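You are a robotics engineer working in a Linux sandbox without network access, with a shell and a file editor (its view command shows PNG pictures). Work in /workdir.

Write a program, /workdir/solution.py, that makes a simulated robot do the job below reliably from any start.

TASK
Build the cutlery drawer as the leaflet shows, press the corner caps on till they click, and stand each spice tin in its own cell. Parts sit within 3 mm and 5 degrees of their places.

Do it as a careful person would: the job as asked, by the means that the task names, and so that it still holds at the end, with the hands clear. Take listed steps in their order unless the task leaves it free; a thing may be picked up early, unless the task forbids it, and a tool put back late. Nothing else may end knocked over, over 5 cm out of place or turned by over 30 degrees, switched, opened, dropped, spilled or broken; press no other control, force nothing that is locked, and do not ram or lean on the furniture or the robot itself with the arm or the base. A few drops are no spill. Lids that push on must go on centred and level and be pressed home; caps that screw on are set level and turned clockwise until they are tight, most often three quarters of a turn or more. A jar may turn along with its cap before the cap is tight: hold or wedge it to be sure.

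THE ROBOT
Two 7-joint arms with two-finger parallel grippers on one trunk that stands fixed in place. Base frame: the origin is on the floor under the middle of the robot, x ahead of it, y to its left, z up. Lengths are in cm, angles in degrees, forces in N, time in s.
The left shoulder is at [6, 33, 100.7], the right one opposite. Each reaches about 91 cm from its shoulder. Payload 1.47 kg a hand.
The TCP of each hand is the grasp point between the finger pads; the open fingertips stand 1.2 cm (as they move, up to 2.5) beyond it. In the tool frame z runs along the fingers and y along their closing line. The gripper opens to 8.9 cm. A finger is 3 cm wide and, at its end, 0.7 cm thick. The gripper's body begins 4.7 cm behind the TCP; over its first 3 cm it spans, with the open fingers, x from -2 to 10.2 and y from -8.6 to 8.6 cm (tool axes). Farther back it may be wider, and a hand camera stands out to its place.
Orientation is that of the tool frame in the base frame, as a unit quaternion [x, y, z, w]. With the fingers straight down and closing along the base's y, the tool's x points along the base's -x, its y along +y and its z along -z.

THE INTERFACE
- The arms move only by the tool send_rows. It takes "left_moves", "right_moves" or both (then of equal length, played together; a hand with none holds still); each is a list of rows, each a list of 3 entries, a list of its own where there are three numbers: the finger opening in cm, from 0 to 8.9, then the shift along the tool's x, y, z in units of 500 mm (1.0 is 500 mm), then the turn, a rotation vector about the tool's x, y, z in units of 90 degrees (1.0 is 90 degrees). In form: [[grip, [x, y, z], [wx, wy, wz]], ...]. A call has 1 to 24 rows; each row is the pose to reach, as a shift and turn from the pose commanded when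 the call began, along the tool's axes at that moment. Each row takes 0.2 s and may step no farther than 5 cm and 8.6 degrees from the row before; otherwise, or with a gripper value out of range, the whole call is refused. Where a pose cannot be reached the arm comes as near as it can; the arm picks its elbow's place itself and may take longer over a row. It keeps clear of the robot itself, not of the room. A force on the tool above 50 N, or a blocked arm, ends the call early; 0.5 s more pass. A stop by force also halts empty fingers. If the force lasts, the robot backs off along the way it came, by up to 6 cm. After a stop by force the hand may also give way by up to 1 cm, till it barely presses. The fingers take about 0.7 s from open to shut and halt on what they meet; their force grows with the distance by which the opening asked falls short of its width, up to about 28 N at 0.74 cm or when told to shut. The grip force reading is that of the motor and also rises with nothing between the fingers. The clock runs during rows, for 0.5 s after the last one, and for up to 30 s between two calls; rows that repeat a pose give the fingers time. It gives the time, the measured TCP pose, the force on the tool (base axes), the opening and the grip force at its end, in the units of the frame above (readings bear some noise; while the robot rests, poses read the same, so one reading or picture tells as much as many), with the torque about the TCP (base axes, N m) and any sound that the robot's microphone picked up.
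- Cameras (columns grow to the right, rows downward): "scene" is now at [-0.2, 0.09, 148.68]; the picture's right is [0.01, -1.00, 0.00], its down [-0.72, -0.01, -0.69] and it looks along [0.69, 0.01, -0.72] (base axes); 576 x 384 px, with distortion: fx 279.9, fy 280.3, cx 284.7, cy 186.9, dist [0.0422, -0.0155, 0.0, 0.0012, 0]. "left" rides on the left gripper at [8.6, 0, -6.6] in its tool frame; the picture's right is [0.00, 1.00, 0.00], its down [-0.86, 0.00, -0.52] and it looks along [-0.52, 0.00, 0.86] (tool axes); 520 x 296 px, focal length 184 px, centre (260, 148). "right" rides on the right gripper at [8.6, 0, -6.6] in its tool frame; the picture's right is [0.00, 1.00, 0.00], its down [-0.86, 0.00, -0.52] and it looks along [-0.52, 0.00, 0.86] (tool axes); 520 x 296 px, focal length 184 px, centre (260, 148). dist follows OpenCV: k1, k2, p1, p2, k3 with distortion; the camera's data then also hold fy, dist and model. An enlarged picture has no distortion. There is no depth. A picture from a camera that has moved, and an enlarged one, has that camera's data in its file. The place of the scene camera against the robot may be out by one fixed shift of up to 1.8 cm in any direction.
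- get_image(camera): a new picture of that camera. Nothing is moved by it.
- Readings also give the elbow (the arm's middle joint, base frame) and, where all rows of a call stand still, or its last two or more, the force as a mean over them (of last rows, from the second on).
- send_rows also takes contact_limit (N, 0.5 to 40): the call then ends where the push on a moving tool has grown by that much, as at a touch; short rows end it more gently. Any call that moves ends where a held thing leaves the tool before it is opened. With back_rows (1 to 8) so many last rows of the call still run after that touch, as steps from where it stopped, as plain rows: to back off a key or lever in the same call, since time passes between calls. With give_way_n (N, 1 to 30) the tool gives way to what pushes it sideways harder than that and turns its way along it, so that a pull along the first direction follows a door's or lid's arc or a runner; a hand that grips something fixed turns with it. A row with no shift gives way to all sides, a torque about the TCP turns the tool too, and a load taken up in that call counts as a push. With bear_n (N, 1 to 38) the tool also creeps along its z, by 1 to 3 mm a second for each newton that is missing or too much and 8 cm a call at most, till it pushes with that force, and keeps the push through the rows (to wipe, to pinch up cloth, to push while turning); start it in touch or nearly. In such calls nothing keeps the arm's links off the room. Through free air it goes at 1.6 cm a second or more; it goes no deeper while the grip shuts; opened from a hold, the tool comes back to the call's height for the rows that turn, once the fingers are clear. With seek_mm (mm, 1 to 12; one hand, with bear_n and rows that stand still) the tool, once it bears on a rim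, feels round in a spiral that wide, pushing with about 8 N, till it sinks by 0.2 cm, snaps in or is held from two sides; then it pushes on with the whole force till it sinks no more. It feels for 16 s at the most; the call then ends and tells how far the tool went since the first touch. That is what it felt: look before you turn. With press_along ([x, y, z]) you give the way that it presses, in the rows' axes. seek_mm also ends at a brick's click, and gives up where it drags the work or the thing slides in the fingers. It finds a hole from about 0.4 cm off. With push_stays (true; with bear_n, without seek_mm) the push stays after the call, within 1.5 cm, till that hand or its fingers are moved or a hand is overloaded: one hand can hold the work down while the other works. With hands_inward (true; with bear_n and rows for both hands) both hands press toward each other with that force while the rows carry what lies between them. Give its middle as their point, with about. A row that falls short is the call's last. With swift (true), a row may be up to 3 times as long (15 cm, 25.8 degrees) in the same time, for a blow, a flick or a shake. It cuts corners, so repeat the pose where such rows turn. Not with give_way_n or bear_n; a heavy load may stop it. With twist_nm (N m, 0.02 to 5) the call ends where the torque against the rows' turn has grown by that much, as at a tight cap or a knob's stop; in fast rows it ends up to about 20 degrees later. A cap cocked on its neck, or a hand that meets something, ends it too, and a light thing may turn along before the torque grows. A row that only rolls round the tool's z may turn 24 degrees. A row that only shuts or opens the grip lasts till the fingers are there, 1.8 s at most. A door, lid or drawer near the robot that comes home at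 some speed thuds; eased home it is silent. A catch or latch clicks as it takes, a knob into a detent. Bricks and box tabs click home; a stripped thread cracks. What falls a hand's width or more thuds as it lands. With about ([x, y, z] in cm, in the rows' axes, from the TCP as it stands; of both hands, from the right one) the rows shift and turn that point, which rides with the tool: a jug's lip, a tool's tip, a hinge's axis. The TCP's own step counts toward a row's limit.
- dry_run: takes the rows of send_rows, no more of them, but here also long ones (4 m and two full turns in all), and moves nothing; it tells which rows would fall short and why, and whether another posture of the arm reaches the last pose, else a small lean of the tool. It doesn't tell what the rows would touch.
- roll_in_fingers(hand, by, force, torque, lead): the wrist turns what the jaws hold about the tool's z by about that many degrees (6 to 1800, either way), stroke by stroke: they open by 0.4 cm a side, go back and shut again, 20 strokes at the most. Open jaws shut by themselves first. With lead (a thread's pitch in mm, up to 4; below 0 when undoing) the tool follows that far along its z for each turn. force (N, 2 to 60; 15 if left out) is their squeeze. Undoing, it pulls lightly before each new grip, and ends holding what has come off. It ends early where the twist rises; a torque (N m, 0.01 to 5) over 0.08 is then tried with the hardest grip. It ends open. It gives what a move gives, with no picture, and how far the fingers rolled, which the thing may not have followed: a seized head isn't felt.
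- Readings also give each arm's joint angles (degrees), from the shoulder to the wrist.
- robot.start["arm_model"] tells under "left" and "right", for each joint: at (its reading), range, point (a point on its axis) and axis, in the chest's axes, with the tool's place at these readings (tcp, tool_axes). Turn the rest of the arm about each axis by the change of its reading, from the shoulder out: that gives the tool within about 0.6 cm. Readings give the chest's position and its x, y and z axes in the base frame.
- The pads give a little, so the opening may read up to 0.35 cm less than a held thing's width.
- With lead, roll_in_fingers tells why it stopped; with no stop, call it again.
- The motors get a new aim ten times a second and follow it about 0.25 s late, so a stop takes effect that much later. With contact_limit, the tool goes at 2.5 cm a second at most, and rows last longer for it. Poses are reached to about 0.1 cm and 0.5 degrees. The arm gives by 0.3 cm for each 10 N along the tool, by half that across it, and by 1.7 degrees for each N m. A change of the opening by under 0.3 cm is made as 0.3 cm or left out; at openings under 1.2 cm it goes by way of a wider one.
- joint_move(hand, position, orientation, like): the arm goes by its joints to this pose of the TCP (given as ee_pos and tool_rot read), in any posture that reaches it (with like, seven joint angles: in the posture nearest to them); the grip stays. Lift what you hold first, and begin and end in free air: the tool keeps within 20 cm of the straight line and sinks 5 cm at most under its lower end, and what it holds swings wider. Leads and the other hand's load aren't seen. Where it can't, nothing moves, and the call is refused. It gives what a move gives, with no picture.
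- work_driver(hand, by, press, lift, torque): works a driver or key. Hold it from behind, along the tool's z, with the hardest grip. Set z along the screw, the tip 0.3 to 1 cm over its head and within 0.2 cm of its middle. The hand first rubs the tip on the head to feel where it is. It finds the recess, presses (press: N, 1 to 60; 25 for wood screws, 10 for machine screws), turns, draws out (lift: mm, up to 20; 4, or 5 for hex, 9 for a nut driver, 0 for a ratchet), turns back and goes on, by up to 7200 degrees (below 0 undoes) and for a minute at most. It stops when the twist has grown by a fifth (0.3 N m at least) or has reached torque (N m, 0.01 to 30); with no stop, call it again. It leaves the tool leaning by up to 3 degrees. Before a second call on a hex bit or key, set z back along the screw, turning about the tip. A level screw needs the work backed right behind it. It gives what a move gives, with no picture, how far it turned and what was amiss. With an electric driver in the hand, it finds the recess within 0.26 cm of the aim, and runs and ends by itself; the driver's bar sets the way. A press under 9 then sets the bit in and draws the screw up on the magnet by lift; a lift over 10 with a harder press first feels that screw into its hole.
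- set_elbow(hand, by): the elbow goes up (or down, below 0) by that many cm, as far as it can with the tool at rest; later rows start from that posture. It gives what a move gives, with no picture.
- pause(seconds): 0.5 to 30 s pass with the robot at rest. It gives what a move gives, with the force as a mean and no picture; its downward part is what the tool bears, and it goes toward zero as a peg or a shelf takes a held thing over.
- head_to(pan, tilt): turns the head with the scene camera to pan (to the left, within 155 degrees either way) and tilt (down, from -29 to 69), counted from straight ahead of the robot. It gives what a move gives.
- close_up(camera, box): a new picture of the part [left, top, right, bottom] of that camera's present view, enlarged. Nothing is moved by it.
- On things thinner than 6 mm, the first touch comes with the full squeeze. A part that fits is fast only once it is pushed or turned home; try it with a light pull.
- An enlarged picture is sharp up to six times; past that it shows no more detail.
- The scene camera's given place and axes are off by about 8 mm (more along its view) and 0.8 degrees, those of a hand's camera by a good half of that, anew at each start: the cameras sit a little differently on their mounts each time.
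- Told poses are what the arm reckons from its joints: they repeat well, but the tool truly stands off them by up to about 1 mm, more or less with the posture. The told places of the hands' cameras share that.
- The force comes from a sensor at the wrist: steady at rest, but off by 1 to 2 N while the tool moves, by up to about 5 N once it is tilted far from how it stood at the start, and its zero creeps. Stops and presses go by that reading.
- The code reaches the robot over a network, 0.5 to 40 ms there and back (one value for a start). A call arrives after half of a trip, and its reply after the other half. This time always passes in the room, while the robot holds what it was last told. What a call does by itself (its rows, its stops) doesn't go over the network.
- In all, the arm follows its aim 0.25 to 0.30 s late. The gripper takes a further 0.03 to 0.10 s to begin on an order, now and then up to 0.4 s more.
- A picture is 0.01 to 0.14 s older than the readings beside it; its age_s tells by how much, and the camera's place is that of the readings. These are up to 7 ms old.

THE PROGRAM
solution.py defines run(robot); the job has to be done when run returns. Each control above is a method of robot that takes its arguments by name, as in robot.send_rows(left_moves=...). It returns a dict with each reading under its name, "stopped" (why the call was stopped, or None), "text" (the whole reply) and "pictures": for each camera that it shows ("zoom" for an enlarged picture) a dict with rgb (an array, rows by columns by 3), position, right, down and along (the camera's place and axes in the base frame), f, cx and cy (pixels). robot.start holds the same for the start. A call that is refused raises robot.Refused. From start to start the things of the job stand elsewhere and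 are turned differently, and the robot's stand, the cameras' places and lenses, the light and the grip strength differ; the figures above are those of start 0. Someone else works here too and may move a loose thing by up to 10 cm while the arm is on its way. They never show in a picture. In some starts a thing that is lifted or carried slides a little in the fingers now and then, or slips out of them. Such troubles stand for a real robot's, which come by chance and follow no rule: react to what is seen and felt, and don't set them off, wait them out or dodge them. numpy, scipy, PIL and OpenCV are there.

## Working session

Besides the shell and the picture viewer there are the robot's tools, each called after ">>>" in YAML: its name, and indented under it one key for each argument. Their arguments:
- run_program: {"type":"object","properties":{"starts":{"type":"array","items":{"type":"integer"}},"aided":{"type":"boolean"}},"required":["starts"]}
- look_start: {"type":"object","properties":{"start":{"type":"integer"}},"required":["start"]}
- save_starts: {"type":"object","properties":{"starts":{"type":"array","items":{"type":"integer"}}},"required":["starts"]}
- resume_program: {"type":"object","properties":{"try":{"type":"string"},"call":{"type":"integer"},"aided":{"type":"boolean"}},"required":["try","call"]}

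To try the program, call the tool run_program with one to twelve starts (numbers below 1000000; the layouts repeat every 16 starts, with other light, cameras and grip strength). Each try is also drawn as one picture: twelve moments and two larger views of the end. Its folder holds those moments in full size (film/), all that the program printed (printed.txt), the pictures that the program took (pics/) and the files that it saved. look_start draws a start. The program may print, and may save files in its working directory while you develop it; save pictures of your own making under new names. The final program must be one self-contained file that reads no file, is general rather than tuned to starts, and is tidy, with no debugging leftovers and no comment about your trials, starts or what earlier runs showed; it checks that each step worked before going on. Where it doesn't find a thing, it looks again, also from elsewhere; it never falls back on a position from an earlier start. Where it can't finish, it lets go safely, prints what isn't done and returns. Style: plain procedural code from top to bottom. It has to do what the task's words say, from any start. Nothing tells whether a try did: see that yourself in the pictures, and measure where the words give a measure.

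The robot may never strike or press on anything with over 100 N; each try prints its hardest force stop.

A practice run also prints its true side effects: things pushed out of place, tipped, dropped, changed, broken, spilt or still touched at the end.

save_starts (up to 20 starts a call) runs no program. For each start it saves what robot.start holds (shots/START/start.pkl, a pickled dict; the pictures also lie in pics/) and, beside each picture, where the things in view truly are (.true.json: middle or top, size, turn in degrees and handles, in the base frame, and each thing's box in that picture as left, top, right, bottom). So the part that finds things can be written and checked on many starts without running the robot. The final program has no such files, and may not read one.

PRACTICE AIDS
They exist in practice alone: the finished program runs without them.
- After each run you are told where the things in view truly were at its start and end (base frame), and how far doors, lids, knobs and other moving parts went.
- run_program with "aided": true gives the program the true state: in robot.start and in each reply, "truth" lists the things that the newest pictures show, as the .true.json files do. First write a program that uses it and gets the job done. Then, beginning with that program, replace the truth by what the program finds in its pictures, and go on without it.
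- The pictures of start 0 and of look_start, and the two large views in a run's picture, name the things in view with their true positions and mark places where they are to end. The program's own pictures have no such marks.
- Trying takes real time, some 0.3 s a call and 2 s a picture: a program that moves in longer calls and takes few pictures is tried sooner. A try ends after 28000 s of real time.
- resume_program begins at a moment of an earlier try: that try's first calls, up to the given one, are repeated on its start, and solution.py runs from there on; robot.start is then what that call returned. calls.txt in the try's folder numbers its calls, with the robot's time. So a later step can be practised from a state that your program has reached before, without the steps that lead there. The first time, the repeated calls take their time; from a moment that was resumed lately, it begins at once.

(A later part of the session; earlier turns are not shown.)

>>> run_program:
  starts: [0,2,5,6,7,8,9,10]

```text
start 0: the program ran to its end; ended at 513 s after 427 calls; force stops 0; side effects: none; picture: runs/022_start0/film.png
truly, at the start (base frame, cm): drawer floor middle [68.7, -1.2, 76.5], turned -91.0 degrees; corner post middle [59.1, 36.0, 77.4], turned -67.0 degrees; corner post middle [63.7, 38.9, 77.4], turned -88.0 degrees; corner post middle [70.5, 38.6, 77.4], turned -84.0 degrees; corner post middle [90.9, 38.1, 77.4], turned -55.0 degrees; long drawer wall middle [69.5, 20.2, 77.4], turned 0.0 degrees; short drawer wall middle [69.5, 28.2, 77.4], turned 0.0 degrees; long drawer wall middle [69.5, 24.2, 77.4], turned 0.0 degrees; short drawer wall middle [69.5, 32.2, 77.4], turned 0.0 degrees; oak cross rail middle [69.5, -22.2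, 77.4], turned 0.0 degrees; oak divider middle [69.5, -26.2, 77.4], turned 0.0 degrees; oak divider middle [69.5, -30.2, 77.4], turned 0.0 degrees; oak divider middle [69.5, -34.2, 77.4], turned 0.0 degrees; paprika tin middle [74.3, -44.8, 78.0], turned -82.0 degrees; turmeric tin middle [63.7, -47.9, 78.0], turned -92.0 degrees; basil tin middle [82.8, -45.6, 78.0], turned -87.0 degrees
truly, at the end (base frame, cm): drawer floor middle [64.6, -1.3, 76.5], turned -81.0 degrees; corner post middle [54.6, -18.1, 79.0], turned 8.0 degrees; corner post middle [49.9, 11.6, 79.0], turned -82.0 degrees; corner post middle [79.3, -14.2, 79.0], turned 99.0 degrees; corner post middle [87.6, 26.7, 75.3], turned 112.0 degrees; long drawer wall middle [69.5, 20.2, 77.4], turned 0.0 degrees; short drawer wall middle [69.4, 28.2, 77.4], turned 0.0 degrees; long drawer wall middle [69.5, 24.2, 77.4], turned 0.0 degrees; short drawer wall middle [69.1, 32.2, 77.4], turned 0.0 degrees; oak cross rail middle [69.5, -22.2, 77.4], turned 0.0 degrees; oak divider middle [69.5, -26.2, 77.4], turned 0.0 degrees; oak divider middle [69.5, -30.2, 77.4], turned 0.0 degrees; oak divider middle [69.5, -34.2, 77.4], turned 0.0 degrees; paprika tin middle [74.3, -44.8, 78.0], turned -82.0 degrees; turmeric tin middle [63.7, -47.9, 78.0], turned -92.0 degrees; basil tin middle [82.8, -45.6, 78.0], turned -87.0 degrees
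back left post: the left arm was stopped: stopped in row 5 (left hand): the held thing lef
back left post: no post was found
back left post: no post was found
back left post: no post was found
back left post: no post was found
back left post: no post was found
back left post: no post was found
Not done: back left post, back wall, front wall, right wall, left wall, back right cap, front right cap, front left cap, back left cap, cross rail, left divider, middle divider, right divider, paprika tin, turmeric tin, basil tin, pepper tin, squaring the back right corner, squaring the front right corner, squaring the front left corner, squaring the back left corner

start 2: the program ran to its end; ended at 989 s after 742 calls; force stops 0; side effects: cutlery cap0 on the floor; picture: runs/022_start2/film.png
truly, at the start (base frame, cm): drawer floor middle [68.3, -1.5, 76.5], turned -90.0 degrees; corner post middle [54.9, 36.2, 77.4], turned -82.0 degrees; corner post middle [61.9, 36.8, 77.4], turned -87.0 degrees; corner post middle [74.8, 37.2, 77.4], turned -84.0 degrees; corner post middle [80.3, 36.8, 77.4], turned -111.0 degrees; long drawer wall middle [69.5, 20.2, 77.4], turned 0.0 degrees; short drawer wall middle [69.5, 28.2, 77.4], turned 0.0 degrees; long drawer wall middle [69.5, 24.2, 77.4], turned 0.0 degrees; short drawer wall middle [69.5, 32.2, 77.4], turned 0.0 degrees; oak cross rail middle [69.5, -22.2, 77.4], turned 0.0 degrees; oak divider middle [69.5, -26.2, 77.4], turned 0.0 degrees; oak divider middle [69.5, -30.2, 77.4], turned 0.0 degrees; oak divider middle [69.5, -34.2, 77.4], turned 0.0 degrees; paprika tin middle [75.2, -41.3, 78.0], turned -94.0 degrees; turmeric tin middle [56.5, -44.5, 78.0], turned -106.0 degrees; basil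 tin middle [88.3, -36.1, 78.0], turned -73.0 degrees
truly, at the end (base frame, cm): drawer floor middle [64.5, -1.5, 76.5], turned -81.0 degrees; corner post middle [54.4, -18.2, 79.0], turned 9.0 degrees; corner post middle [74.6, 15.3, 79.0], turned -171.0 degrees; corner post middle [49.9, 11.4, 79.0], turned -83.0 degrees; corner post middle [79.1, -14.4, 79.0], turned 99.0 degrees; long drawer wall middle [76.9, 0.4, 78.6], turned -81.0 degrees; short drawer wall middle [66.8, -16.3, 78.6], turned 9.0 degrees; long drawer wall middle [52.2, -3.4, 78.6], turned -81.0 degrees; short drawer wall middle [62.3, 13.3, 78.6], turned 9.0 degrees; oak cross rail middle [69.5, -22.2, 77.4], turned 0.0 degrees; oak divider middle [69.5, -26.2, 77.4], turned 0.0 degrees; oak divider middle [69.5, -30.2, 77.4], turned 0.0 degrees; oak divider middle [69.5, -34.2, 77.4], turned 0.0 degrees; paprika tin middle [75.2, -41.3, 78.0], turned -94.0 degrees; turmeric tin middle [56.5, -44.5, 78.0], turned -106.0 degrees; basil tin middle [88.3, -36.1, 78.0], turned -73.0 degrees
back wall: the long wall has slid in the fingers
left wall: the short wall has slid in the fingers
front right cap: the left arm was stopped: stopped in row 12 (left hand): the held thing l
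front right cap: the left arm was stopped: stopped in row 12 (left hand): the held thing l
front left cap: no cap was found
front left cap: no cap was found
front left cap: no cap was found
front left cap: no cap was found
front left cap: no cap was found
front left cap: no cap was found
front left cap: no cap was found
Not done: front left cap, back left cap, cross rail, left divider, middle divider, right divider, paprika tin, turmeric tin, basil tin, pepper tin, squaring the back right corner, squaring the front right corner, squaring the front left corner, squaring the back left corner

start 5: the program ran to its end; ended at 1074 s after 828 calls; force stops 0; side effects: none; picture: runs/022_start5/film.png
truly, at the start (base frame, cm): drawer floor middle [69.4, -0.5, 76.5], turned -87.0 degrees; corner post middle [53.5, 35.6, 77.4], turned -76.0 degrees; corner post middle [60.5, 37.8, 77.4], turned -97.0 degrees; corner post middle [65.7, 37.6, 77.4], turned -115.0 degrees; corner post middle [87.9, 35.9, 77.4], turned -78.0 degrees; long drawer wall middle [69.5, 20.2, 77.4], turned 0.0 degrees; short drawer wall middle [69.5, 28.2, 77.4], turned 0.0 degrees; long drawer wall middle [69.5, 24.2, 77.4], turned 0.0 degrees; short drawer wall middle [69.5, 32.2, 77.4], turned 0.0 degrees; oak cross rail middle [69.5, -22.2, 77.4], turned 0.0 degrees; oak divider middle [69.5, -26.2, 77.4], turned 0.0 degrees; oak divider middle [69.5, -30.2, 77.4], turned 0.0 degrees; oak divider middle [69.5, -34.2, 77.4], turned 0.0 degrees; paprika tin middle [74.5, -44.6, 78.0], turned -88.0 degrees; turmeric tin middle [53.7, -43.5, 78.0], turned -87.0 degrees; basil tin middle [89.8, -33.6, 78.0], turned -102.0 degrees
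truly, at the end (base frame, cm): drawer floor middle [65.1, -0.5, 76.5], turned -81.0 degrees; corner post middle [55.0, -17.3, 79.0], turned 7.0 degrees; corner post middle [50.5, 12.4, 79.0], turned -81.0 degrees; corner post middle [79.8, -13.5, 79.0], turned 99.0 degrees; corner post middle [75.3, 16.2, 79.0], turned -171.0 degrees; long drawer wall middle [77.5, 1.4, 78.6], turned -81.0 degrees; short drawer wall middle [67.5, -15.4, 78.6], turned 9.0 degrees; long drawer wall middle [52.7, -2.4, 78.6], turned -81.0 degrees; short drawer wall middle [62.9, 14.3, 78.6], turned 9.0 degrees; oak cross rail middle [71.9, 0.5, 78.6], turned 99.0 degrees; oak divider middle [69.7, -26.2, 77.4], turned 1.0 degrees; oak divider middle [69.5, -30.2, 77.4], turned 0.0 degrees; oak divider middle [69.6, -34.2, 77.4], turned 0.0 degrees; paprika tin middle [74.5, -44.6, 78.0], turned -88.0 degrees; turmeric tin middle [53.7, -43.5, 78.0], turned -87.0 degrees; basil tin middle [89.8, -33.6, 78.0], turned -102.0 degrees
back wall: the long wall is not where it was
cross rail: the rail has slid in the fingers
left divider: the divider has slid in the fingers
left divider: the divider has slid in the fingers
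left divider: the divider has slid in the fingers
left divider: the divider has slid in the fingers
left divider: the divider has slid in the fingers
left divider: the divider has slid in the fingers
left divider: the divider has slid in the fingers
Not done: left divider, middle divider, right divider, paprika tin, turmeric tin, basil tin, pepper tin, squaring the back right corner, squaring the front right corner, squaring the front left corner, squaring the back left corner

start 6: the program ran to its end; ended at 1326 s after 1047 calls; force stops 0; side effects: none; picture: runs/022_start6/film.png
truly, at the start (base frame, cm): drawer floor middle [68.2, -1.2, 76.5], turned -89.0 degrees; corner post middle [52.9, 34.0, 77.4], turned -109.0 degrees; corner post middle [58.5, 36.5, 77.4], turned -62.0 degrees; corner post middle [75.4, 37.5, 77.4], turned -93.0 degrees; corner post middle [87.3, 35.1, 77.4], turned -65.0 degrees; long drawer wall middle [69.5, 20.2, 77.4], turned 0.0 degrees; short drawer wall middle [69.5, 28.2, 77.4], turned 0.0 degrees; long drawer wall middle [69.5, 24.2, 77.4], turned 0.0 degrees; short drawer wall middle [69.5, 32.2, 77.4], turned 0.0 degrees; oak cross rail middle [69.5, -22.2, 77.4], turned 0.0 degrees; oak divider middle [69.5, -26.2, 77.4], turned 0.0 degrees; oak divider middle [69.5, -30.2, 77.4], turned 0.0 degrees; oak divider middle [69.5, -34.2, 77.4], turned 0.0 degrees; paprika tin middle [72.2, -43.9, 78.0], turned -83.0 degrees; turmeric tin middle [55.5, -43.4, 78.0], turned -125.0 degrees; basil tin middle [88.0, -31.3, 78.0], turned -91.0 degrees
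truly, at the end (base frame, cm): drawer floor middle [64.6, -1.3, 76.5], turned -81.0 degrees; corner post middle [49.9, 11.6, 79.0], turned -81.0 degrees; corner post middle [54.6, -18.1, 79.0], turned 10.0 degrees; corner post middle [79.3, -14.1, 79.0], turned 98.0 degrees; corner post middle [74.6, 15.6, 79.0], turned -171.0 degrees; long drawer wall middle [77.0, 0.8, 78.6], turned -81.0 degrees; short drawer wall middle [66.9, -16.0, 78.6], turned 9.0 degrees; long drawer wall middle [52.2, -3.1, 78.6], turned -81.0 degrees; short drawer wall middle [62.3, 13.6, 78.6], turned 9.0 degrees; oak cross rail middle [71.3, -0.1, 78.6], turned 99.0 degrees; oak divider middle [63.4, 6.3, 78.6], turned 9.0 degrees; oak divider middle [65.7, -8.6, 78.6], turned 9.0 degrees; oak divider middle [64.6, -1.1, 78.6], turned 9.0 degrees; paprika tin middle [72.5, 11.5, 79.6], turned -64.0 degrees; turmeric tin middle [73.5, 4.1, 79.6], turned -143.0 degrees; basil tin middle [74.8, -3.4, 79.6], turned -53.0 degrees
back wall: the long wall has slid in the fingers
back wall: the long wall has slid in the fingers
right wall: the short wall has slid in the fingers
right wall: the short wall has slid in the fingers
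right wall: the short wall has slid in the fingers
cross rail: the rail has slid in the fingers
right divider: the divider has slid in the fingers
The drawer is built and filled.

start 7: the program ran to its end; ended at 429 s after 312 calls; force stops 1, the hardest at 72 N; side effects: cutlery post0 is still touched; picture: runs/022_start7/film.png
truly, at the start (base frame, cm): drawer floor middle [68.3, -2.4, 76.5], turned -88.0 degrees; corner post middle [52.6, 34.6, 77.4], turned -75.0 degrees; corner post middle [65.6, 38.8, 77.4], turned -116.0 degrees; corner post middle [75.6, 37.6, 77.4], turned -80.0 degrees; corner post middle [84.8, 37.4, 77.4], turned -74.0 degrees; long drawer wall middle [69.5, 20.2, 77.4], turned 0.0 degrees; short drawer wall middle [69.5, 28.2, 77.4], turned 0.0 degrees; long drawer wall middle [69.5, 24.2, 77.4], turned 0.0 degrees; short drawer wall middle [69.5, 32.2, 77.4], turned 0.0 degrees; oak cross rail middle [69.5, -22.2, 77.4], turned 0.0 degrees; oak divider middle [69.5, -26.2, 77.4], turned 0.0 degrees; oak divider middle [69.5, -30.2, 77.4], turned 0.0 degrees; oak divider middle [69.5, -34.2, 77.4], turned 0.0 degrees; paprika tin middle [73.9, -41.8, 78.0], turned -87.0 degrees; turmeric tin middle [58.4, -42.6, 78.0], turned -114.0 degrees; basil tin middle [91.5, -34.9, 78.0], turned -112.0 degrees
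truly, at the end (base frame, cm): drawer floor middle [64.7, -2.6, 76.5], turned -82.0 degrees; corner post middle [54.5, 21.3, 81.7], turned -75.0 degrees; corner post middle [79.2, -15.7, 79.0], turned 99.0 degrees; corner post middle [63.5, -3.1, 79.0], turned -79.0 degrees; corner post middle [84.8, 37.4, 77.4], turned -74.0 degrees; long drawer wall middle [70.5, 20.2, 77.4], turned 0.0 degrees; short drawer wall middle [69.5, 28.2, 77.4], turned 0.0 degrees; long drawer wall middle [69.5, 24.2, 77.4], turned 0.0 degrees; short drawer wall middle [69.5, 32.2, 77.4], turned 0.0 degrees; oak cross rail middle [69.5, -22.4, 77.4], turned 0.0 degrees; oak divider middle [69.5, -26.2, 77.4], turned 0.0 degrees; oak divider middle [69.5, -30.2, 77.4], turned 0.0 degrees; oak divider middle [69.5, -34.2, 77.4], turned 0.0 degrees; paprika tin middle [73.9, -41.8, 78.0], turned -87.0 degrees; turmeric tin middle [58.4, -42.6, 78.0], turned -114.0 degrees; basil tin middle [91.5, -34.9, 78.0], turned -112.0 degrees
front right post: the drawer is not where it was
front right post: the drawer is not where it was
front right post: the right arm does not reach its goal
front right post: the right arm was stopped: stopped in row 5 (right hand): the force on t
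front right post: the right arm does not reach its goal
front right post: the right arm does not reach its goal
front right post: the right arm does not reach its goal
clearing the hands: the right arm does not reach its goal
clearing the hands: the right arm does not reach its goal
clearing the hands: the right arm does not reach its goal
clearing the hands: the right arm does not reach its goal
clearing the hands: the right arm does not reach its goal
clearing the hands: the right arm does not reach its goal
clearing the hands: the right arm was stopped: stopped in row 7 (right hand): the arm was 
Not done: front right post, front left post, back left post, back wall, front wall, right wall, left wall, back right cap, front right cap, front left cap, back left cap, cross rail, left divider, middle divider, right divider, paprika tin, turmeric tin, basil tin, pepper tin, squaring the back right corner, squaring the front right corner, squaring the front left corner, squaring the back left corner

start 8: the program ran to its end; ended at 1177 s after 907 calls; force stops 0; side effects: none; picture: runs/022_start8/film.png
truly, at the start (base frame, cm): drawer floor middle [68.0, -1.0, 76.5], turned -93.0 degrees; corner post middle [54.1, 35.1, 77.4], turned -118.0 degrees; corner post middle [65.7, 38.7, 77.4], turned -95.0 degrees; corner post middle [70.8, 38.4, 77.4], turned -76.0 degrees; corner post middle [86.1, 35.2, 77.4], turned -116.0 degrees; long drawer wall middle [69.5, 20.2, 77.4], turned 0.0 degrees; short drawer wall middle [69.5, 28.2, 77.4], turned 0.0 degrees; long drawer wall middle [69.5, 24.2, 77.4], turned 0.0 degrees; short drawer wall middle [69.5, 32.2, 77.4], turned 0.0 degrees; oak cross rail middle [69.5, -22.2, 77.4], turned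 0.0 degrees; oak divider middle [69.5, -26.2, 77.4], turned 0.0 degrees; oak divider middle [69.5, -30.2, 77.4], turned 0.0 degrees; oak divider middle [70.1, -34.2, 77.4], turned 1.0 degrees; paprika tin middle [73.3, -40.1, 78.0], turned -94.0 degrees; turmeric tin middle [56.7, -46.1, 78.0], turned -111.0 degrees; basil tin middle [85.7, -44.9, 78.0], turned -74.0 degrees
truly, at the end (base frame, cm): drawer floor middle [64.5, -1.0, 76.5], turned -82.0 degrees; corner post middle [50.0, 12.0, 79.0], turned -82.0 degrees; corner post middle [54.3, -17.7, 79.0], turned 9.0 degrees; corner post middle [79.1, -14.0, 79.0], turned 99.0 degrees; corner post middle [74.7, 15.7, 79.0], turned -172.0 degrees; long drawer wall middle [76.9, 0.9, 78.6], turned -82.0 degrees; short drawer wall middle [66.8, -15.9, 78.6], turned 8.0 degrees; long drawer wall middle [52.1, -2.8, 78.6], turned -82.0 degrees; short drawer wall middle [62.3, 13.9, 78.6], turned 9.0 degrees; oak cross rail middle [71.3, 0.1, 78.6], turned 98.0 degrees; oak divider middle [63.5, 6.5, 78.6], turned 9.0 degrees; oak divider middle [65.7, -8.4, 78.6], turned 9.0 degrees; oak divider middle [64.6, -0.9, 78.6], turned 9.0 degrees; paprika tin middle [72.5, 11.6, 79.6], turned -102.0 degrees; turmeric tin middle [73.6, 4.1, 79.6], turned -120.0 degrees; basil tin middle [74.7, -3.3, 79.6], turned -32.0 degrees
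front right cap: the cap is not where it was
front right cap: the left arm was stopped: stopped in row 21 (left hand): the held thing l
back left cap: it does not go all the way down
The drawer is built and filled.

start 9: the program ran to its end; ended at 351 s after 275 calls; force stops 0; side effects: none; picture: runs/022_start9/film.png
truly, at the start (base frame, cm): drawer floor middle [68.4, -1.4, 76.5], turned -89.0 degrees; corner post middle [54.2, 38.0, 77.4], turned -71.0 degrees; corner post middle [65.7, 37.6, 77.4], turned -104.0 degrees; corner post middle [71.6, 37.8, 77.4], turned -73.0 degrees; corner post middle [91.8, 24.8, 77.4], turned -58.0 degrees; long drawer wall middle [69.5, 20.2, 77.4], turned 0.0 degrees; short drawer wall middle [69.5, 28.2, 77.4], turned 0.0 degrees; long drawer wall middle [69.5, 24.2, 77.4], turned 0.0 degrees; short drawer wall middle [69.5, 32.2, 77.4], turned 0.0 degrees; oak cross rail middle [69.5, -22.2, 77.4], turned 0.0 degrees; oak divider middle [69.5, -26.2, 77.4], turned 0.0 degrees; oak divider middle [69.5, -30.2, 77.4], turned 0.0 degrees; oak divider middle [69.5, -34.2, 77.4], turned 0.0 degrees; turmeric tin middle [58.7, -41.6, 78.0], turned -83.0 degrees; basil tin middle [85.5, -41.9, 78.0], turned -123.0 degrees; pepper tin middle [67.1, -46.8, 78.0], turned -118.0 degrees
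truly, at the end (base frame, cm): drawer floor middle [62.6, 0.3, 76.5], turned -82.0 degrees; corner post middle [52.3, -16.4, 79.0], turned 8.0 degrees; corner post middle [48.0, 13.3, 79.0], turned -82.0 degrees; corner post middle [77.1, -12.8, 79.0], turned 98.0 degrees; corner post middle [91.8, 24.8, 77.4], turned -58.0 degrees; long drawer wall middle [69.5, 20.2, 77.4], turned 0.0 degrees; short drawer wall middle [69.5, 28.2, 77.4], turned 0.0 degrees; long drawer wall middle [69.5, 24.2, 77.4], turned 0.0 degrees; short drawer wall middle [69.5, 32.2, 77.4], turned 0.0 degrees; oak cross rail middle [69.5, -22.2, 77.4], turned 0.0 degrees; oak divider middle [69.5, -26.2, 77.4], turned 0.0 degrees; oak divider middle [69.5, -30.2, 77.4], turned 0.0 degrees; oak divider middle [69.5, -34.2, 77.4], turned 0.0 degrees; paprika tin middle [74.6, -41.8, 78.0], turned -111.0 degrees; turmeric tin middle [58.7, -41.6, 78.0], turned -83.0 degrees; basil tin middle [85.5, -41.9, 78.0], turned -123.0 degrees
drawing the floor near: the drawer is not where it was
back left post: no grip reaches the post
back left post: no grip reaches the post
back left post: no grip reaches the post
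back left post: no grip reaches the post
back left post: no grip reaches the post
back left post: no grip reaches the post
back left post: no grip reaches the post
Not done: back left post, back wall, front wall, right wall, left wall, back right cap, front right cap, front left cap, back left cap, cross rail, left divider, middle divider, right divider, paprika tin, turmeric tin, basil tin, pepper tin, squaring the back right corner, squaring the front right corner, squaring the front left corner, squaring the back left corner

start 10: the program ran to its end; ended at 1206 s after 993 calls; force stops 0; side effects: none; picture: runs/022_start10/film.png
truly, at the start (base frame, cm): drawer floor middle [65.0, 0.1, 76.5], turned -91.0 degrees; corner post middle [56.5, 37.8, 77.4], turned -108.0 degrees; corner post middle [65.2, 37.0, 77.4], turned -96.0 degrees; corner post middle [75.8, 38.1, 77.4], turned -76.0 degrees; corner post middle [87.5, 38.7, 77.4], turned -60.0 degrees; long drawer wall middle [69.5, 20.2, 77.4], turned 0.0 degrees; short drawer wall middle [69.5, 28.2, 77.4], turned 0.0 degrees; long drawer wall middle [69.5, 24.2, 77.4], turned 0.0 degrees; short drawer wall middle [69.5, 32.2, 77.4], turned 0.0 degrees; oak cross rail middle [69.5, -22.2, 77.4], turned 0.0 degrees; oak divider middle [69.5, -26.2, 77.4], turned 0.0 degrees; oak divider middle [68.7, -30.2, 77.4], turned -1.0 degrees; oak divider middle [69.5, -34.2, 77.4], turned 0.0 degrees; paprika tin middle [74.5, -44.0, 78.0], turned -78.0 degrees; turmeric tin middle [56.2, -46.6, 78.0], turned -73.0 degrees; basil tin middle [85.5, -45.2, 78.0], turned -86.0 degrees
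truly, at the end (base frame, cm): drawer floor middle [64.6, 0.1, 76.5], turned -82.0 degrees; corner post middle [50.0, 13.0, 79.0], turned -83.0 degrees; corner post middle [54.4, -16.6, 79.0], turned 8.0 degrees; corner post middle [79.1, -12.9, 79.0], turned 99.0 degrees; corner post middle [74.7, 16.8, 79.0], turned -172.0 degrees; long drawer wall middle [76.9, 2.0, 78.6], turned -81.0 degrees; short drawer wall middle [66.8, -14.8, 78.6], turned 8.0 degrees; long drawer wall middle [52.2, -1.9, 78.6], turned -82.0 degrees; short drawer wall middle [62.3, 14.9, 78.6], turned 9.0 degrees; oak cross rail middle [71.3, 1.1, 78.6], turned 99.0 degrees; oak divider middle [64.6, 0.1, 78.6], turned 9.0 degrees; oak divider middle [68.1, -33.9, 76.6], turned -22.0 degrees; oak divider middle [63.5, 7.5, 78.6], turned 9.0 degrees; paprika tin middle [74.5, -44.0, 78.0], turned -78.0 degrees; turmeric tin middle [56.2, -46.6, 78.0], turned -73.0 degrees; basil tin middle [85.5, -45.2, 78.0], turned -86.0 degrees
front wall: the long wall has slid in the fingers
front wall: the long wall has slid in the fingers
left wall: the short wall has slid in the fingers
back left cap: the cap is not where it was
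middle divider: the divider has slid in the fingers
middle divider: the right arm was stopped: stopped in row 6 (right hand): the held thing l
right divider: no divider was found
right divider: no divider was found
right divider: no divider was found
right divider: no divider was found
right divider: no divider was found
right divider: no divider was found
right divider: no divider was found
Not done: right divider, paprika tin, turmeric tin, basil tin, pepper tin, squaring the back right corner, squaring the front right corner, squaring the front left corner, squaring the back left corner
```

```bash
cd /workdir
for s in 0 2 8 10; do echo == $s; grep -n -B4 -A1 'held thing' runs/022_start$s/out.txt | grep -v 'SETBACK\|fit#\|colour' | sed 's/  */ /g' | cut -c1-260; done
```

```text
== 0
330-[226 277s] > left 2 [90.37 37.81 79.92] [34.5 49.98 0.1 ] e [-0.03 0.01 0.02] [-0.11 -0.02 0.1 ] 2.59 [0.1, -0.1, 0.2] [0.0, 0.01, 0.01] [ 8 76 -18 44 -34 26 70]
332-[227 277s] picked post 2.59 27.8
333-[228 278s] > left 4 [90.37 37.79 82.89] [34.3 49.95 0.2 ] e [-0.03 -0.01 -0.01] [-0.31 -0.05 0.2 ] 2.59 [0.0, -0.1, -0.2] [-0.01, 0.04, 0.0] [ 8 72 -18 47 -34 27 68]
334:[229 280s] ! send_rows ['stopped in row 5 (left hand): the held thing left the tool; the commanded pose is now the measured one']
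335-[229 280s] > left 24 [89.36 36.75 91.5 ] [27.14 50.03 0.1 ] e [0. 0. 0.] [0. 0. 0.] 0.00 [0.2, -0.2, 0.4] [0.0, 0.07, 0.04] [ 6 56 -10 60 -38 23 60]
337-[229 280s] DROPPED
== 2
371-[264 315s] > left 5 [76.65 0.88 96.87] [-80.88 35.95 0.03] e [-0.15 -0.02 -0.03] [ 0.09 -0.03 0.08] 0.80 [-0.8, 0.7, 0.9] [0.08, -0.07, 0.07] [ 6 72 56 22 -22 75 -59]
372-[265 318s] > left 16 [68.97 20.2 96.51] [-0.09 35.89 0.27] e [0.07 0. 0.01] [-0.37 -0.11 0.27] 0.80 [-0.7, -1.5, 1.3] [0.18, 0.13, 0.14] [ -8 16 20 112 -35 20 40]
373-[266 320s] > left 6 [68.94 20.24 87.16] [ 0.18 36.11 -0.18] e [ 0.04 0.04 -0.04] [-0.1 0.11 -0.18] 0.80 [-0.2, -1.6, 1.3] [0.18, 0.18, 0.15] [ 2 25 7 114 -53 9 58]
374:[267 323s] ! send_rows ['stopped in row 14 (left hand): the held thing left the tool; the commanded pose is now the measured one']
375-[267 323s] > left 20 [69.01 20.15 82.9 ] [ 0.18 36.36 -0.18] e [0. 0. 0.] [0. 0. 0.] 0.00 [0.6, -1.3, 4.1] [0.18, 0.12, 0.13] [ 9 30 -2 112 -62 4 68]
--
747-[523 650s] > left 2 [76.39 49.12 77.18] [-4.3 20.06 -0.05] e [-0.01 -0.08 -0.02] [ 0.19 0.06 -0.05] 2.81 [-0.3, -0.8, 1.9] [0.11, 0.05, 0.05] [ -4 53 -14 78 30 33 -38]
749-[524 650s] picked cap 2.81 27.4
750-[525 651s] > left 4 [76.37 49.17 80.16] [-4.18 19.95 -0.08] e [-0.03 -0.03 -0.04] [ 0.31 -0.05 -0.08] 2.81 [-0.5, -1.0, 1.4] [0.16, -0.01, 0.05] [ -2 50 -16 79 31 36 -37]
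751:[526 654s] ! send_rows ['heard: thud', 'stopped in row 12 (left hand): the held thing left the tool; the commanded pose is now the measured one']
752-[526 654s] > left 24 [66.47 21.77 91.48] [-38.14 20.13 -0.11] e [0. 0. 0.] [0. 0. 0.] 0.00 [-0.3, -0.4, 1.7] [0.11, 0.02, 0.02] [ 17 20 -10 106 22 38 -45]
754-[526 654s] DROPPED
--
781-[546 684s] > left 2 [53.54 44.81 77.17] [73.9 20.06 0.04] e [-0.06 0.01 -0.03] [-0.13 0.06 0.04] 2.81 [0.2, -1.1, 1.0] [0.12, 0.01, 0.03] [ 16 22 -26 131 -24 22 88]
783-[547 684s] picked cap 2.81 28.0
784-[548 686s] > left 4 [53.55 44.82 80.23] [73.92 20.08 -0.13] e [-0.05 0.02 0.03] [-0.1 0.08 -0.13] 2.81 [0.2, -1.3, 0.5] [0.15, 0.02, 0.02] [ 16 17 -26 131 -24 27 87]
785:[549 688s] ! send_rows ['heard: thud', 'stopped in row 12 (left hand): the held thing left the tool; the commanded pose is now the measured one']
786-[549 688s] > left 24 [53.64 24.53 91.51] [20.32 20.17 0.25] e [0. 0. 0.] [0. 0. 0.] 0.00 [-0.1, -1.0, 1.6] [0.11, 0.05, 0.04] [ 28 -3 -14 135 -22 33 51]
788-[549 688s] DROPPED
== 8
686-[473 600s] > left 2 [73.21 53.2 77.09] [-14.82 19.96 0.04] e [ 0.01 0. -0.01] [-0.11 -0.04 0.04] 2.80 [-0.1, 0.5, -0.2] [-0.07, -0.03, -0.03] [-14 49 -7 83 29 34 -54]
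688-[474 600s] picked cap 2.8 27.4
689-[475 602s] > left 4 [73.21 53.2 80.16] [-14.82 19.85 0.03] e [0.01 0. 0.06] [-0.1 -0.15 0.03] 2.80 [0.1, 0.5, -0.6] [-0.07, -0.01, -0.04] [-13 46 -8 83 27 37 -52]
690:[476 606s] ! send_rows ['heard: thud', 'stopped in row 21 (left hand): the held thing left the tool; the commanded pose is now the measured one']
691-[476 606s] > left 24 [ 54.12 -10.88 91.4 ] [-79.6 19.77 -0.17] e [0. 0. 0.] [0. 0. 0.] 0.00 [-0.5, 0.4, 0.0] [-0.08, -0.06, 0.02] [ 29 28 12 94 11 44 -48]
693-[476 606s] DROPPED
== 10
1073-[738 911s] > left 1 [59.97 46.03 98.9 ] [ 0.25 15.17 -0.15] e [-0.03 0.03 -0.1 ] [ 0.25 0.17 -0.15] 5.04 [-0.3, -0.3, 0.2] [0.04, -0.02, 0.0] [ 52 15 -72 111 24 52 -31]
1074-[739 913s] > right 5 [66.2 0.29 96.52] [ 8.78 35.75 0.06] e [ 0. -0.01 0.02] [-0.05 -0.18 0.04] 0.80 [0.6, 0.1, -0.2] [0.0, 0.08, 0.02] [ 9 26 26 98 -46 31 55]
1075-[740 916s] > right 12 [ 70.29 -30.23 96.52] [-0.13 36.11 0.04] e [-0.01 -0.03 0.02] [0.09 0.11 0.04] 0.80 [0.3, -0.1, -0.1] [0.02, 0.05, 0.03] [-25 16 27 114 -26 17 22]
1076:[741 917s] ! send_rows ['stopped in row 6 (right hand): the held thing left the tool; the commanded pose is now the measured one']
1077-[741 917s] > right 6 [ 70.29 -30.2 87.08] [-0.13 36.11 0.04] e [0. 0. 0.] [0. 0. 0.] 0.00 [0.6, 0.2, 0.5] [-0.01, 0.08, 0.0] [-14 26 13 115 -44 5 39]
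1079-[742 918s] > left 1 [59.97 46.03 98.9 ] [ 0.25 15.17 -0.15] e [-0.03 0.03 -0.1 ] [ 0.25 0.17 -0.15] 5.04 [0.1, -0.3, 0.2] [0.03, 0.02, 0.01] [ 52 15 -72 111 24 52 -31]
```

```bash
cd /workdir && for s in 0 2 5 6 7 8 9 10; do echo == $s; grep ' hold \|SLID' runs/022_start$s/out.txt | sed 's/  */ /g; s/ wall/W/' | awk '$3=="SLID" || $6>0.09 || $7<0.75' | cut -c1-100; done
```

```text
== 0
[137 164s] hold post slide 0.22 0.99 [-0.04 0. -0.21 0.03 0.53 -0.04]
[137 164s] SLID post 0.99 [-0.04 -0. -0.21 -0.02 0.51 0.05]
== 2
[263 313s] hold longW slide 0.13 0.58 [-0.02 0.03 0.12 -0. -0. 0.09]
[373 452s] hold shortW slide 0.10 1.00 [ 0.04 -0.01 -0.1 0. 0. -0.03]
[411 496s] hold shortW slide 0.24 0.67 [-0.13 -0.02 -0.2 0. 0. -0.09]
[438 535s] hold shortW slide 0.10 1.00 [ 0.04 0. -0.1 -0. 0. 0. ]
== 5
[139 162s] hold post slide 0.36 0.98 [-0.04 -0. -0.36 0.05 0.63 -0.02]
[139 162s] SLID post 0.98 [-0.04 -0. -0.36 0.07 0.64 0.05]
[233 284s] hold post slide 0.11 0.98 [ 0.01 -0. 0.11 -0.07 0.04 -0.05]
[275 331s] hold longW slide 0.12 1.00 [ 0.03 0.01 -0.11 -0. 0. 0.11]
[313 376s] hold longW slide 0.13 1.00 [ 0.06 0. -0.11 -0. 0. 0.05]
[352 424s] hold shortW slide 0.13 1.00 [ 0.04 -0. -0.12 0. 0. 0.06]
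[393 477s] hold shortW slide 0.11 1.00 [ 0.04 0. -0.1 -0. 0. 0.07]
[486 601s] hold cap slide 0.13 1.00 [ 0. 0.01 -0.13 -0. -0.25 0.01]
[576 716s] hold rail slide 0.17 0.86 [-0.08 0. -0.16 -0. 0. 0.03]
[646 812s] hold divider slide 0.29 0.85 [ 0.26 -0.01 0.14 0. -0. -0.07]
[674 853s] hold divider slide 0.28 0.85 [ 0.26 -0. 0.11 0. -0. -0.04]
[703 893s] hold divider slide 0.28 0.85 [ 0.26 -0. 0.11 0. -0. -0.02]
[731 932s] hold divider slide 0.27 0.85 [ 0.25 0. 0.11 0. -0. -0.01]
[759 970s] hold divider slide 0.20 0.83 [ 0.18 0. 0.09 -0. -0. 0.01]
[787 1009s] hold divider slide 0.22 0.85 [ 0.2 0.01 0.1 -0. -0. 0.05]
[815 1047s] hold divider slide 0.26 0.85 [ 0.23 0. 0.1 0. -0. -0. ]
== 6
[233 281s] hold post slide 0.14 0.98 [-0. -0.02 0.14 -0.11 0.12 -0.23]
[261 316s] hold longW slide 0.19 0.95 [ 0.02 0.01 0.19 -0. -0. -0.07]
[291 360s] hold longW slide 0.16 1.00 [ 0.03 -0. 0.16 0. -0. -0.08]
[398 493s] hold shortW slide 0.16 1.00 [ 0.06 0.01 -0.15 -0. 0. -0.06]
[426 532s] hold shortW slide 0.17 1.00 [ 0.06 0.01 -0.16 -0. 0. -0.03]
[454 572s] hold shortW slide 0.15 1.00 [ 0.06 0.01 -0.14 -0. 0. -0.02]
[484 617s] hold shortW slide 0.14 0.96 [ 0.05 0.01 -0.13 -0. 0. -0.03]
[526 662s] hold shortW slide 0.12 1.00 [ 0.05 0.01 -0.11 -0. 0. -0.01]
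[675 854s] hold cap slide 0.11 1.00 [-0.05 0. -0.1 -0. 0.28 -0.03]
[703 888s] hold rail slide 0.18 1.00 [ 0.04 0. -0.18 -0. 0. -0.03]
[850 1064s] hold divider slide 0.28 1.00 [ 0.24 -0. 0.15 0. -0. -0.03]
== 7
== 8
[232 292s] hold post slide 0.10 0.99 [ 0.01 -0. 0.1 -0.04 0.28 -0.04]
[259 329s] hold longW slide 0.14 1.00 [ 0.03 0. -0.13 -0. 0. 0.01]
[297 375s] hold longW slide 0.13 1.00 [ 0.04 0.01 -0.13 -0. 0. 0.05]
[371 463s] hold shortW slide 0.12 1.00 [ 0.04 -0. -0.11 0. 0. 0.03]
[554 714s] hold cap slide 0.37 1.00 [ 0.06 -0. 0.37 -0. 0.31 -0.01]
[554 714s] SLID cap 1.00 [0.06 0. 0.39 0. 0.35 0. ]
[588 767s] hold cap slide 0.34 1.00 [ 0.06 -0. 0.33 -0. 0.28 -0. ]
[588 767s] SLID cap 1.00 [ 0.06 -0. 0.35 -0. 0.31 -0.01]
== 9
== 10
[263 322s] hold longW slide 0.11 0.96 [ 0.06 0. -0.1 -0. 0. -0.02]
[301 366s] hold longW slide 0.18 1.00 [ 0.08 0.01 -0.16 -0. 0. 0.07]
[330 406s] hold longW slide 0.18 0.96 [ 0.1 0.01 -0.15 -0. 0. -0.03]
[399 493s] hold shortW slide 0.14 0.96 [ 0.05 0. -0.13 -0. 0. -0. ]
[439 537s] hold shortW slide 0.17 1.00 [ 0.06 0. -0.16 -0. 0. 0.01]
[465 574s] hold shortW slide 0.14 1.00 [ 0.05 0.01 -0.13 -0. 0. 0.03]
[507 625s] hold cap slide 0.24 1.00 [-0.14 -0. -0.2 0. 0.16 0.01]
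[507 625s] SLID cap 1.00 [-0.15 -0. -0.22 0. 0.17 0.03]
[737 910s] hold divider slide 0.17 1.00 [ 0.14 0.01 0.1 -0. -0. 0.09]
```

```bash
cd /workdir && ls && wc -l src/*.py && cat build.sh lg.sh
```

```text
build.sh
cal005.pkl
ed.py
lg.sh
m1.png
m2.png
mont.py
off.py
old
pics
r.py
res.py
runs
shots
solution.py
src
src_bak1
st.py
start0
t1.py
t2.py
t3.py
tr.py
  187 src/a_shapes.py
  141 src/b_vision.py
  160 src/c_motion.py
  220 src/d_look.py
  220 src/e_handle.py
  307 src/f_steps.py
   17 src/g_run.py
   46 src/z_dbg.py
 1298 total
#!/bin/bash
# ./build.sh [final | extra.py]
if [ "$1" = final ]; then cat src/[a-g]_*.py | grep -v '#DBG' > solution.py
else cat src/[a-g]_*.py src/z_dbg.py $1 > solution.py; fi
python3 -c "import ast;ast.parse(open('solution.py').read())"; wc -l solution.py; date
#!/bin/bash
# lg.sh RUN [from to] : short log, or full log between call numbers
f=$(ls -d runs/$1* | head -1)/out.txt
if [ -z "$2" ]; then grep -v ' > \|colour\|candidate\|fit#\|STATE\|changed by as much\|scan \| ease \|joint_move' $f | cut -c1-200
else awk -v a=$2 -v b=$3 '{n=substr($1,2)+0; if(n>=a&&n<=b)print}' $f | grep -v colour | sed 's/the force on the tool changed by as much as was asked; the commanded pose now lies on the row.s line, as far along as the tool got/TOUCH/; s/  */ /g' | cut -c1-220; fi
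```

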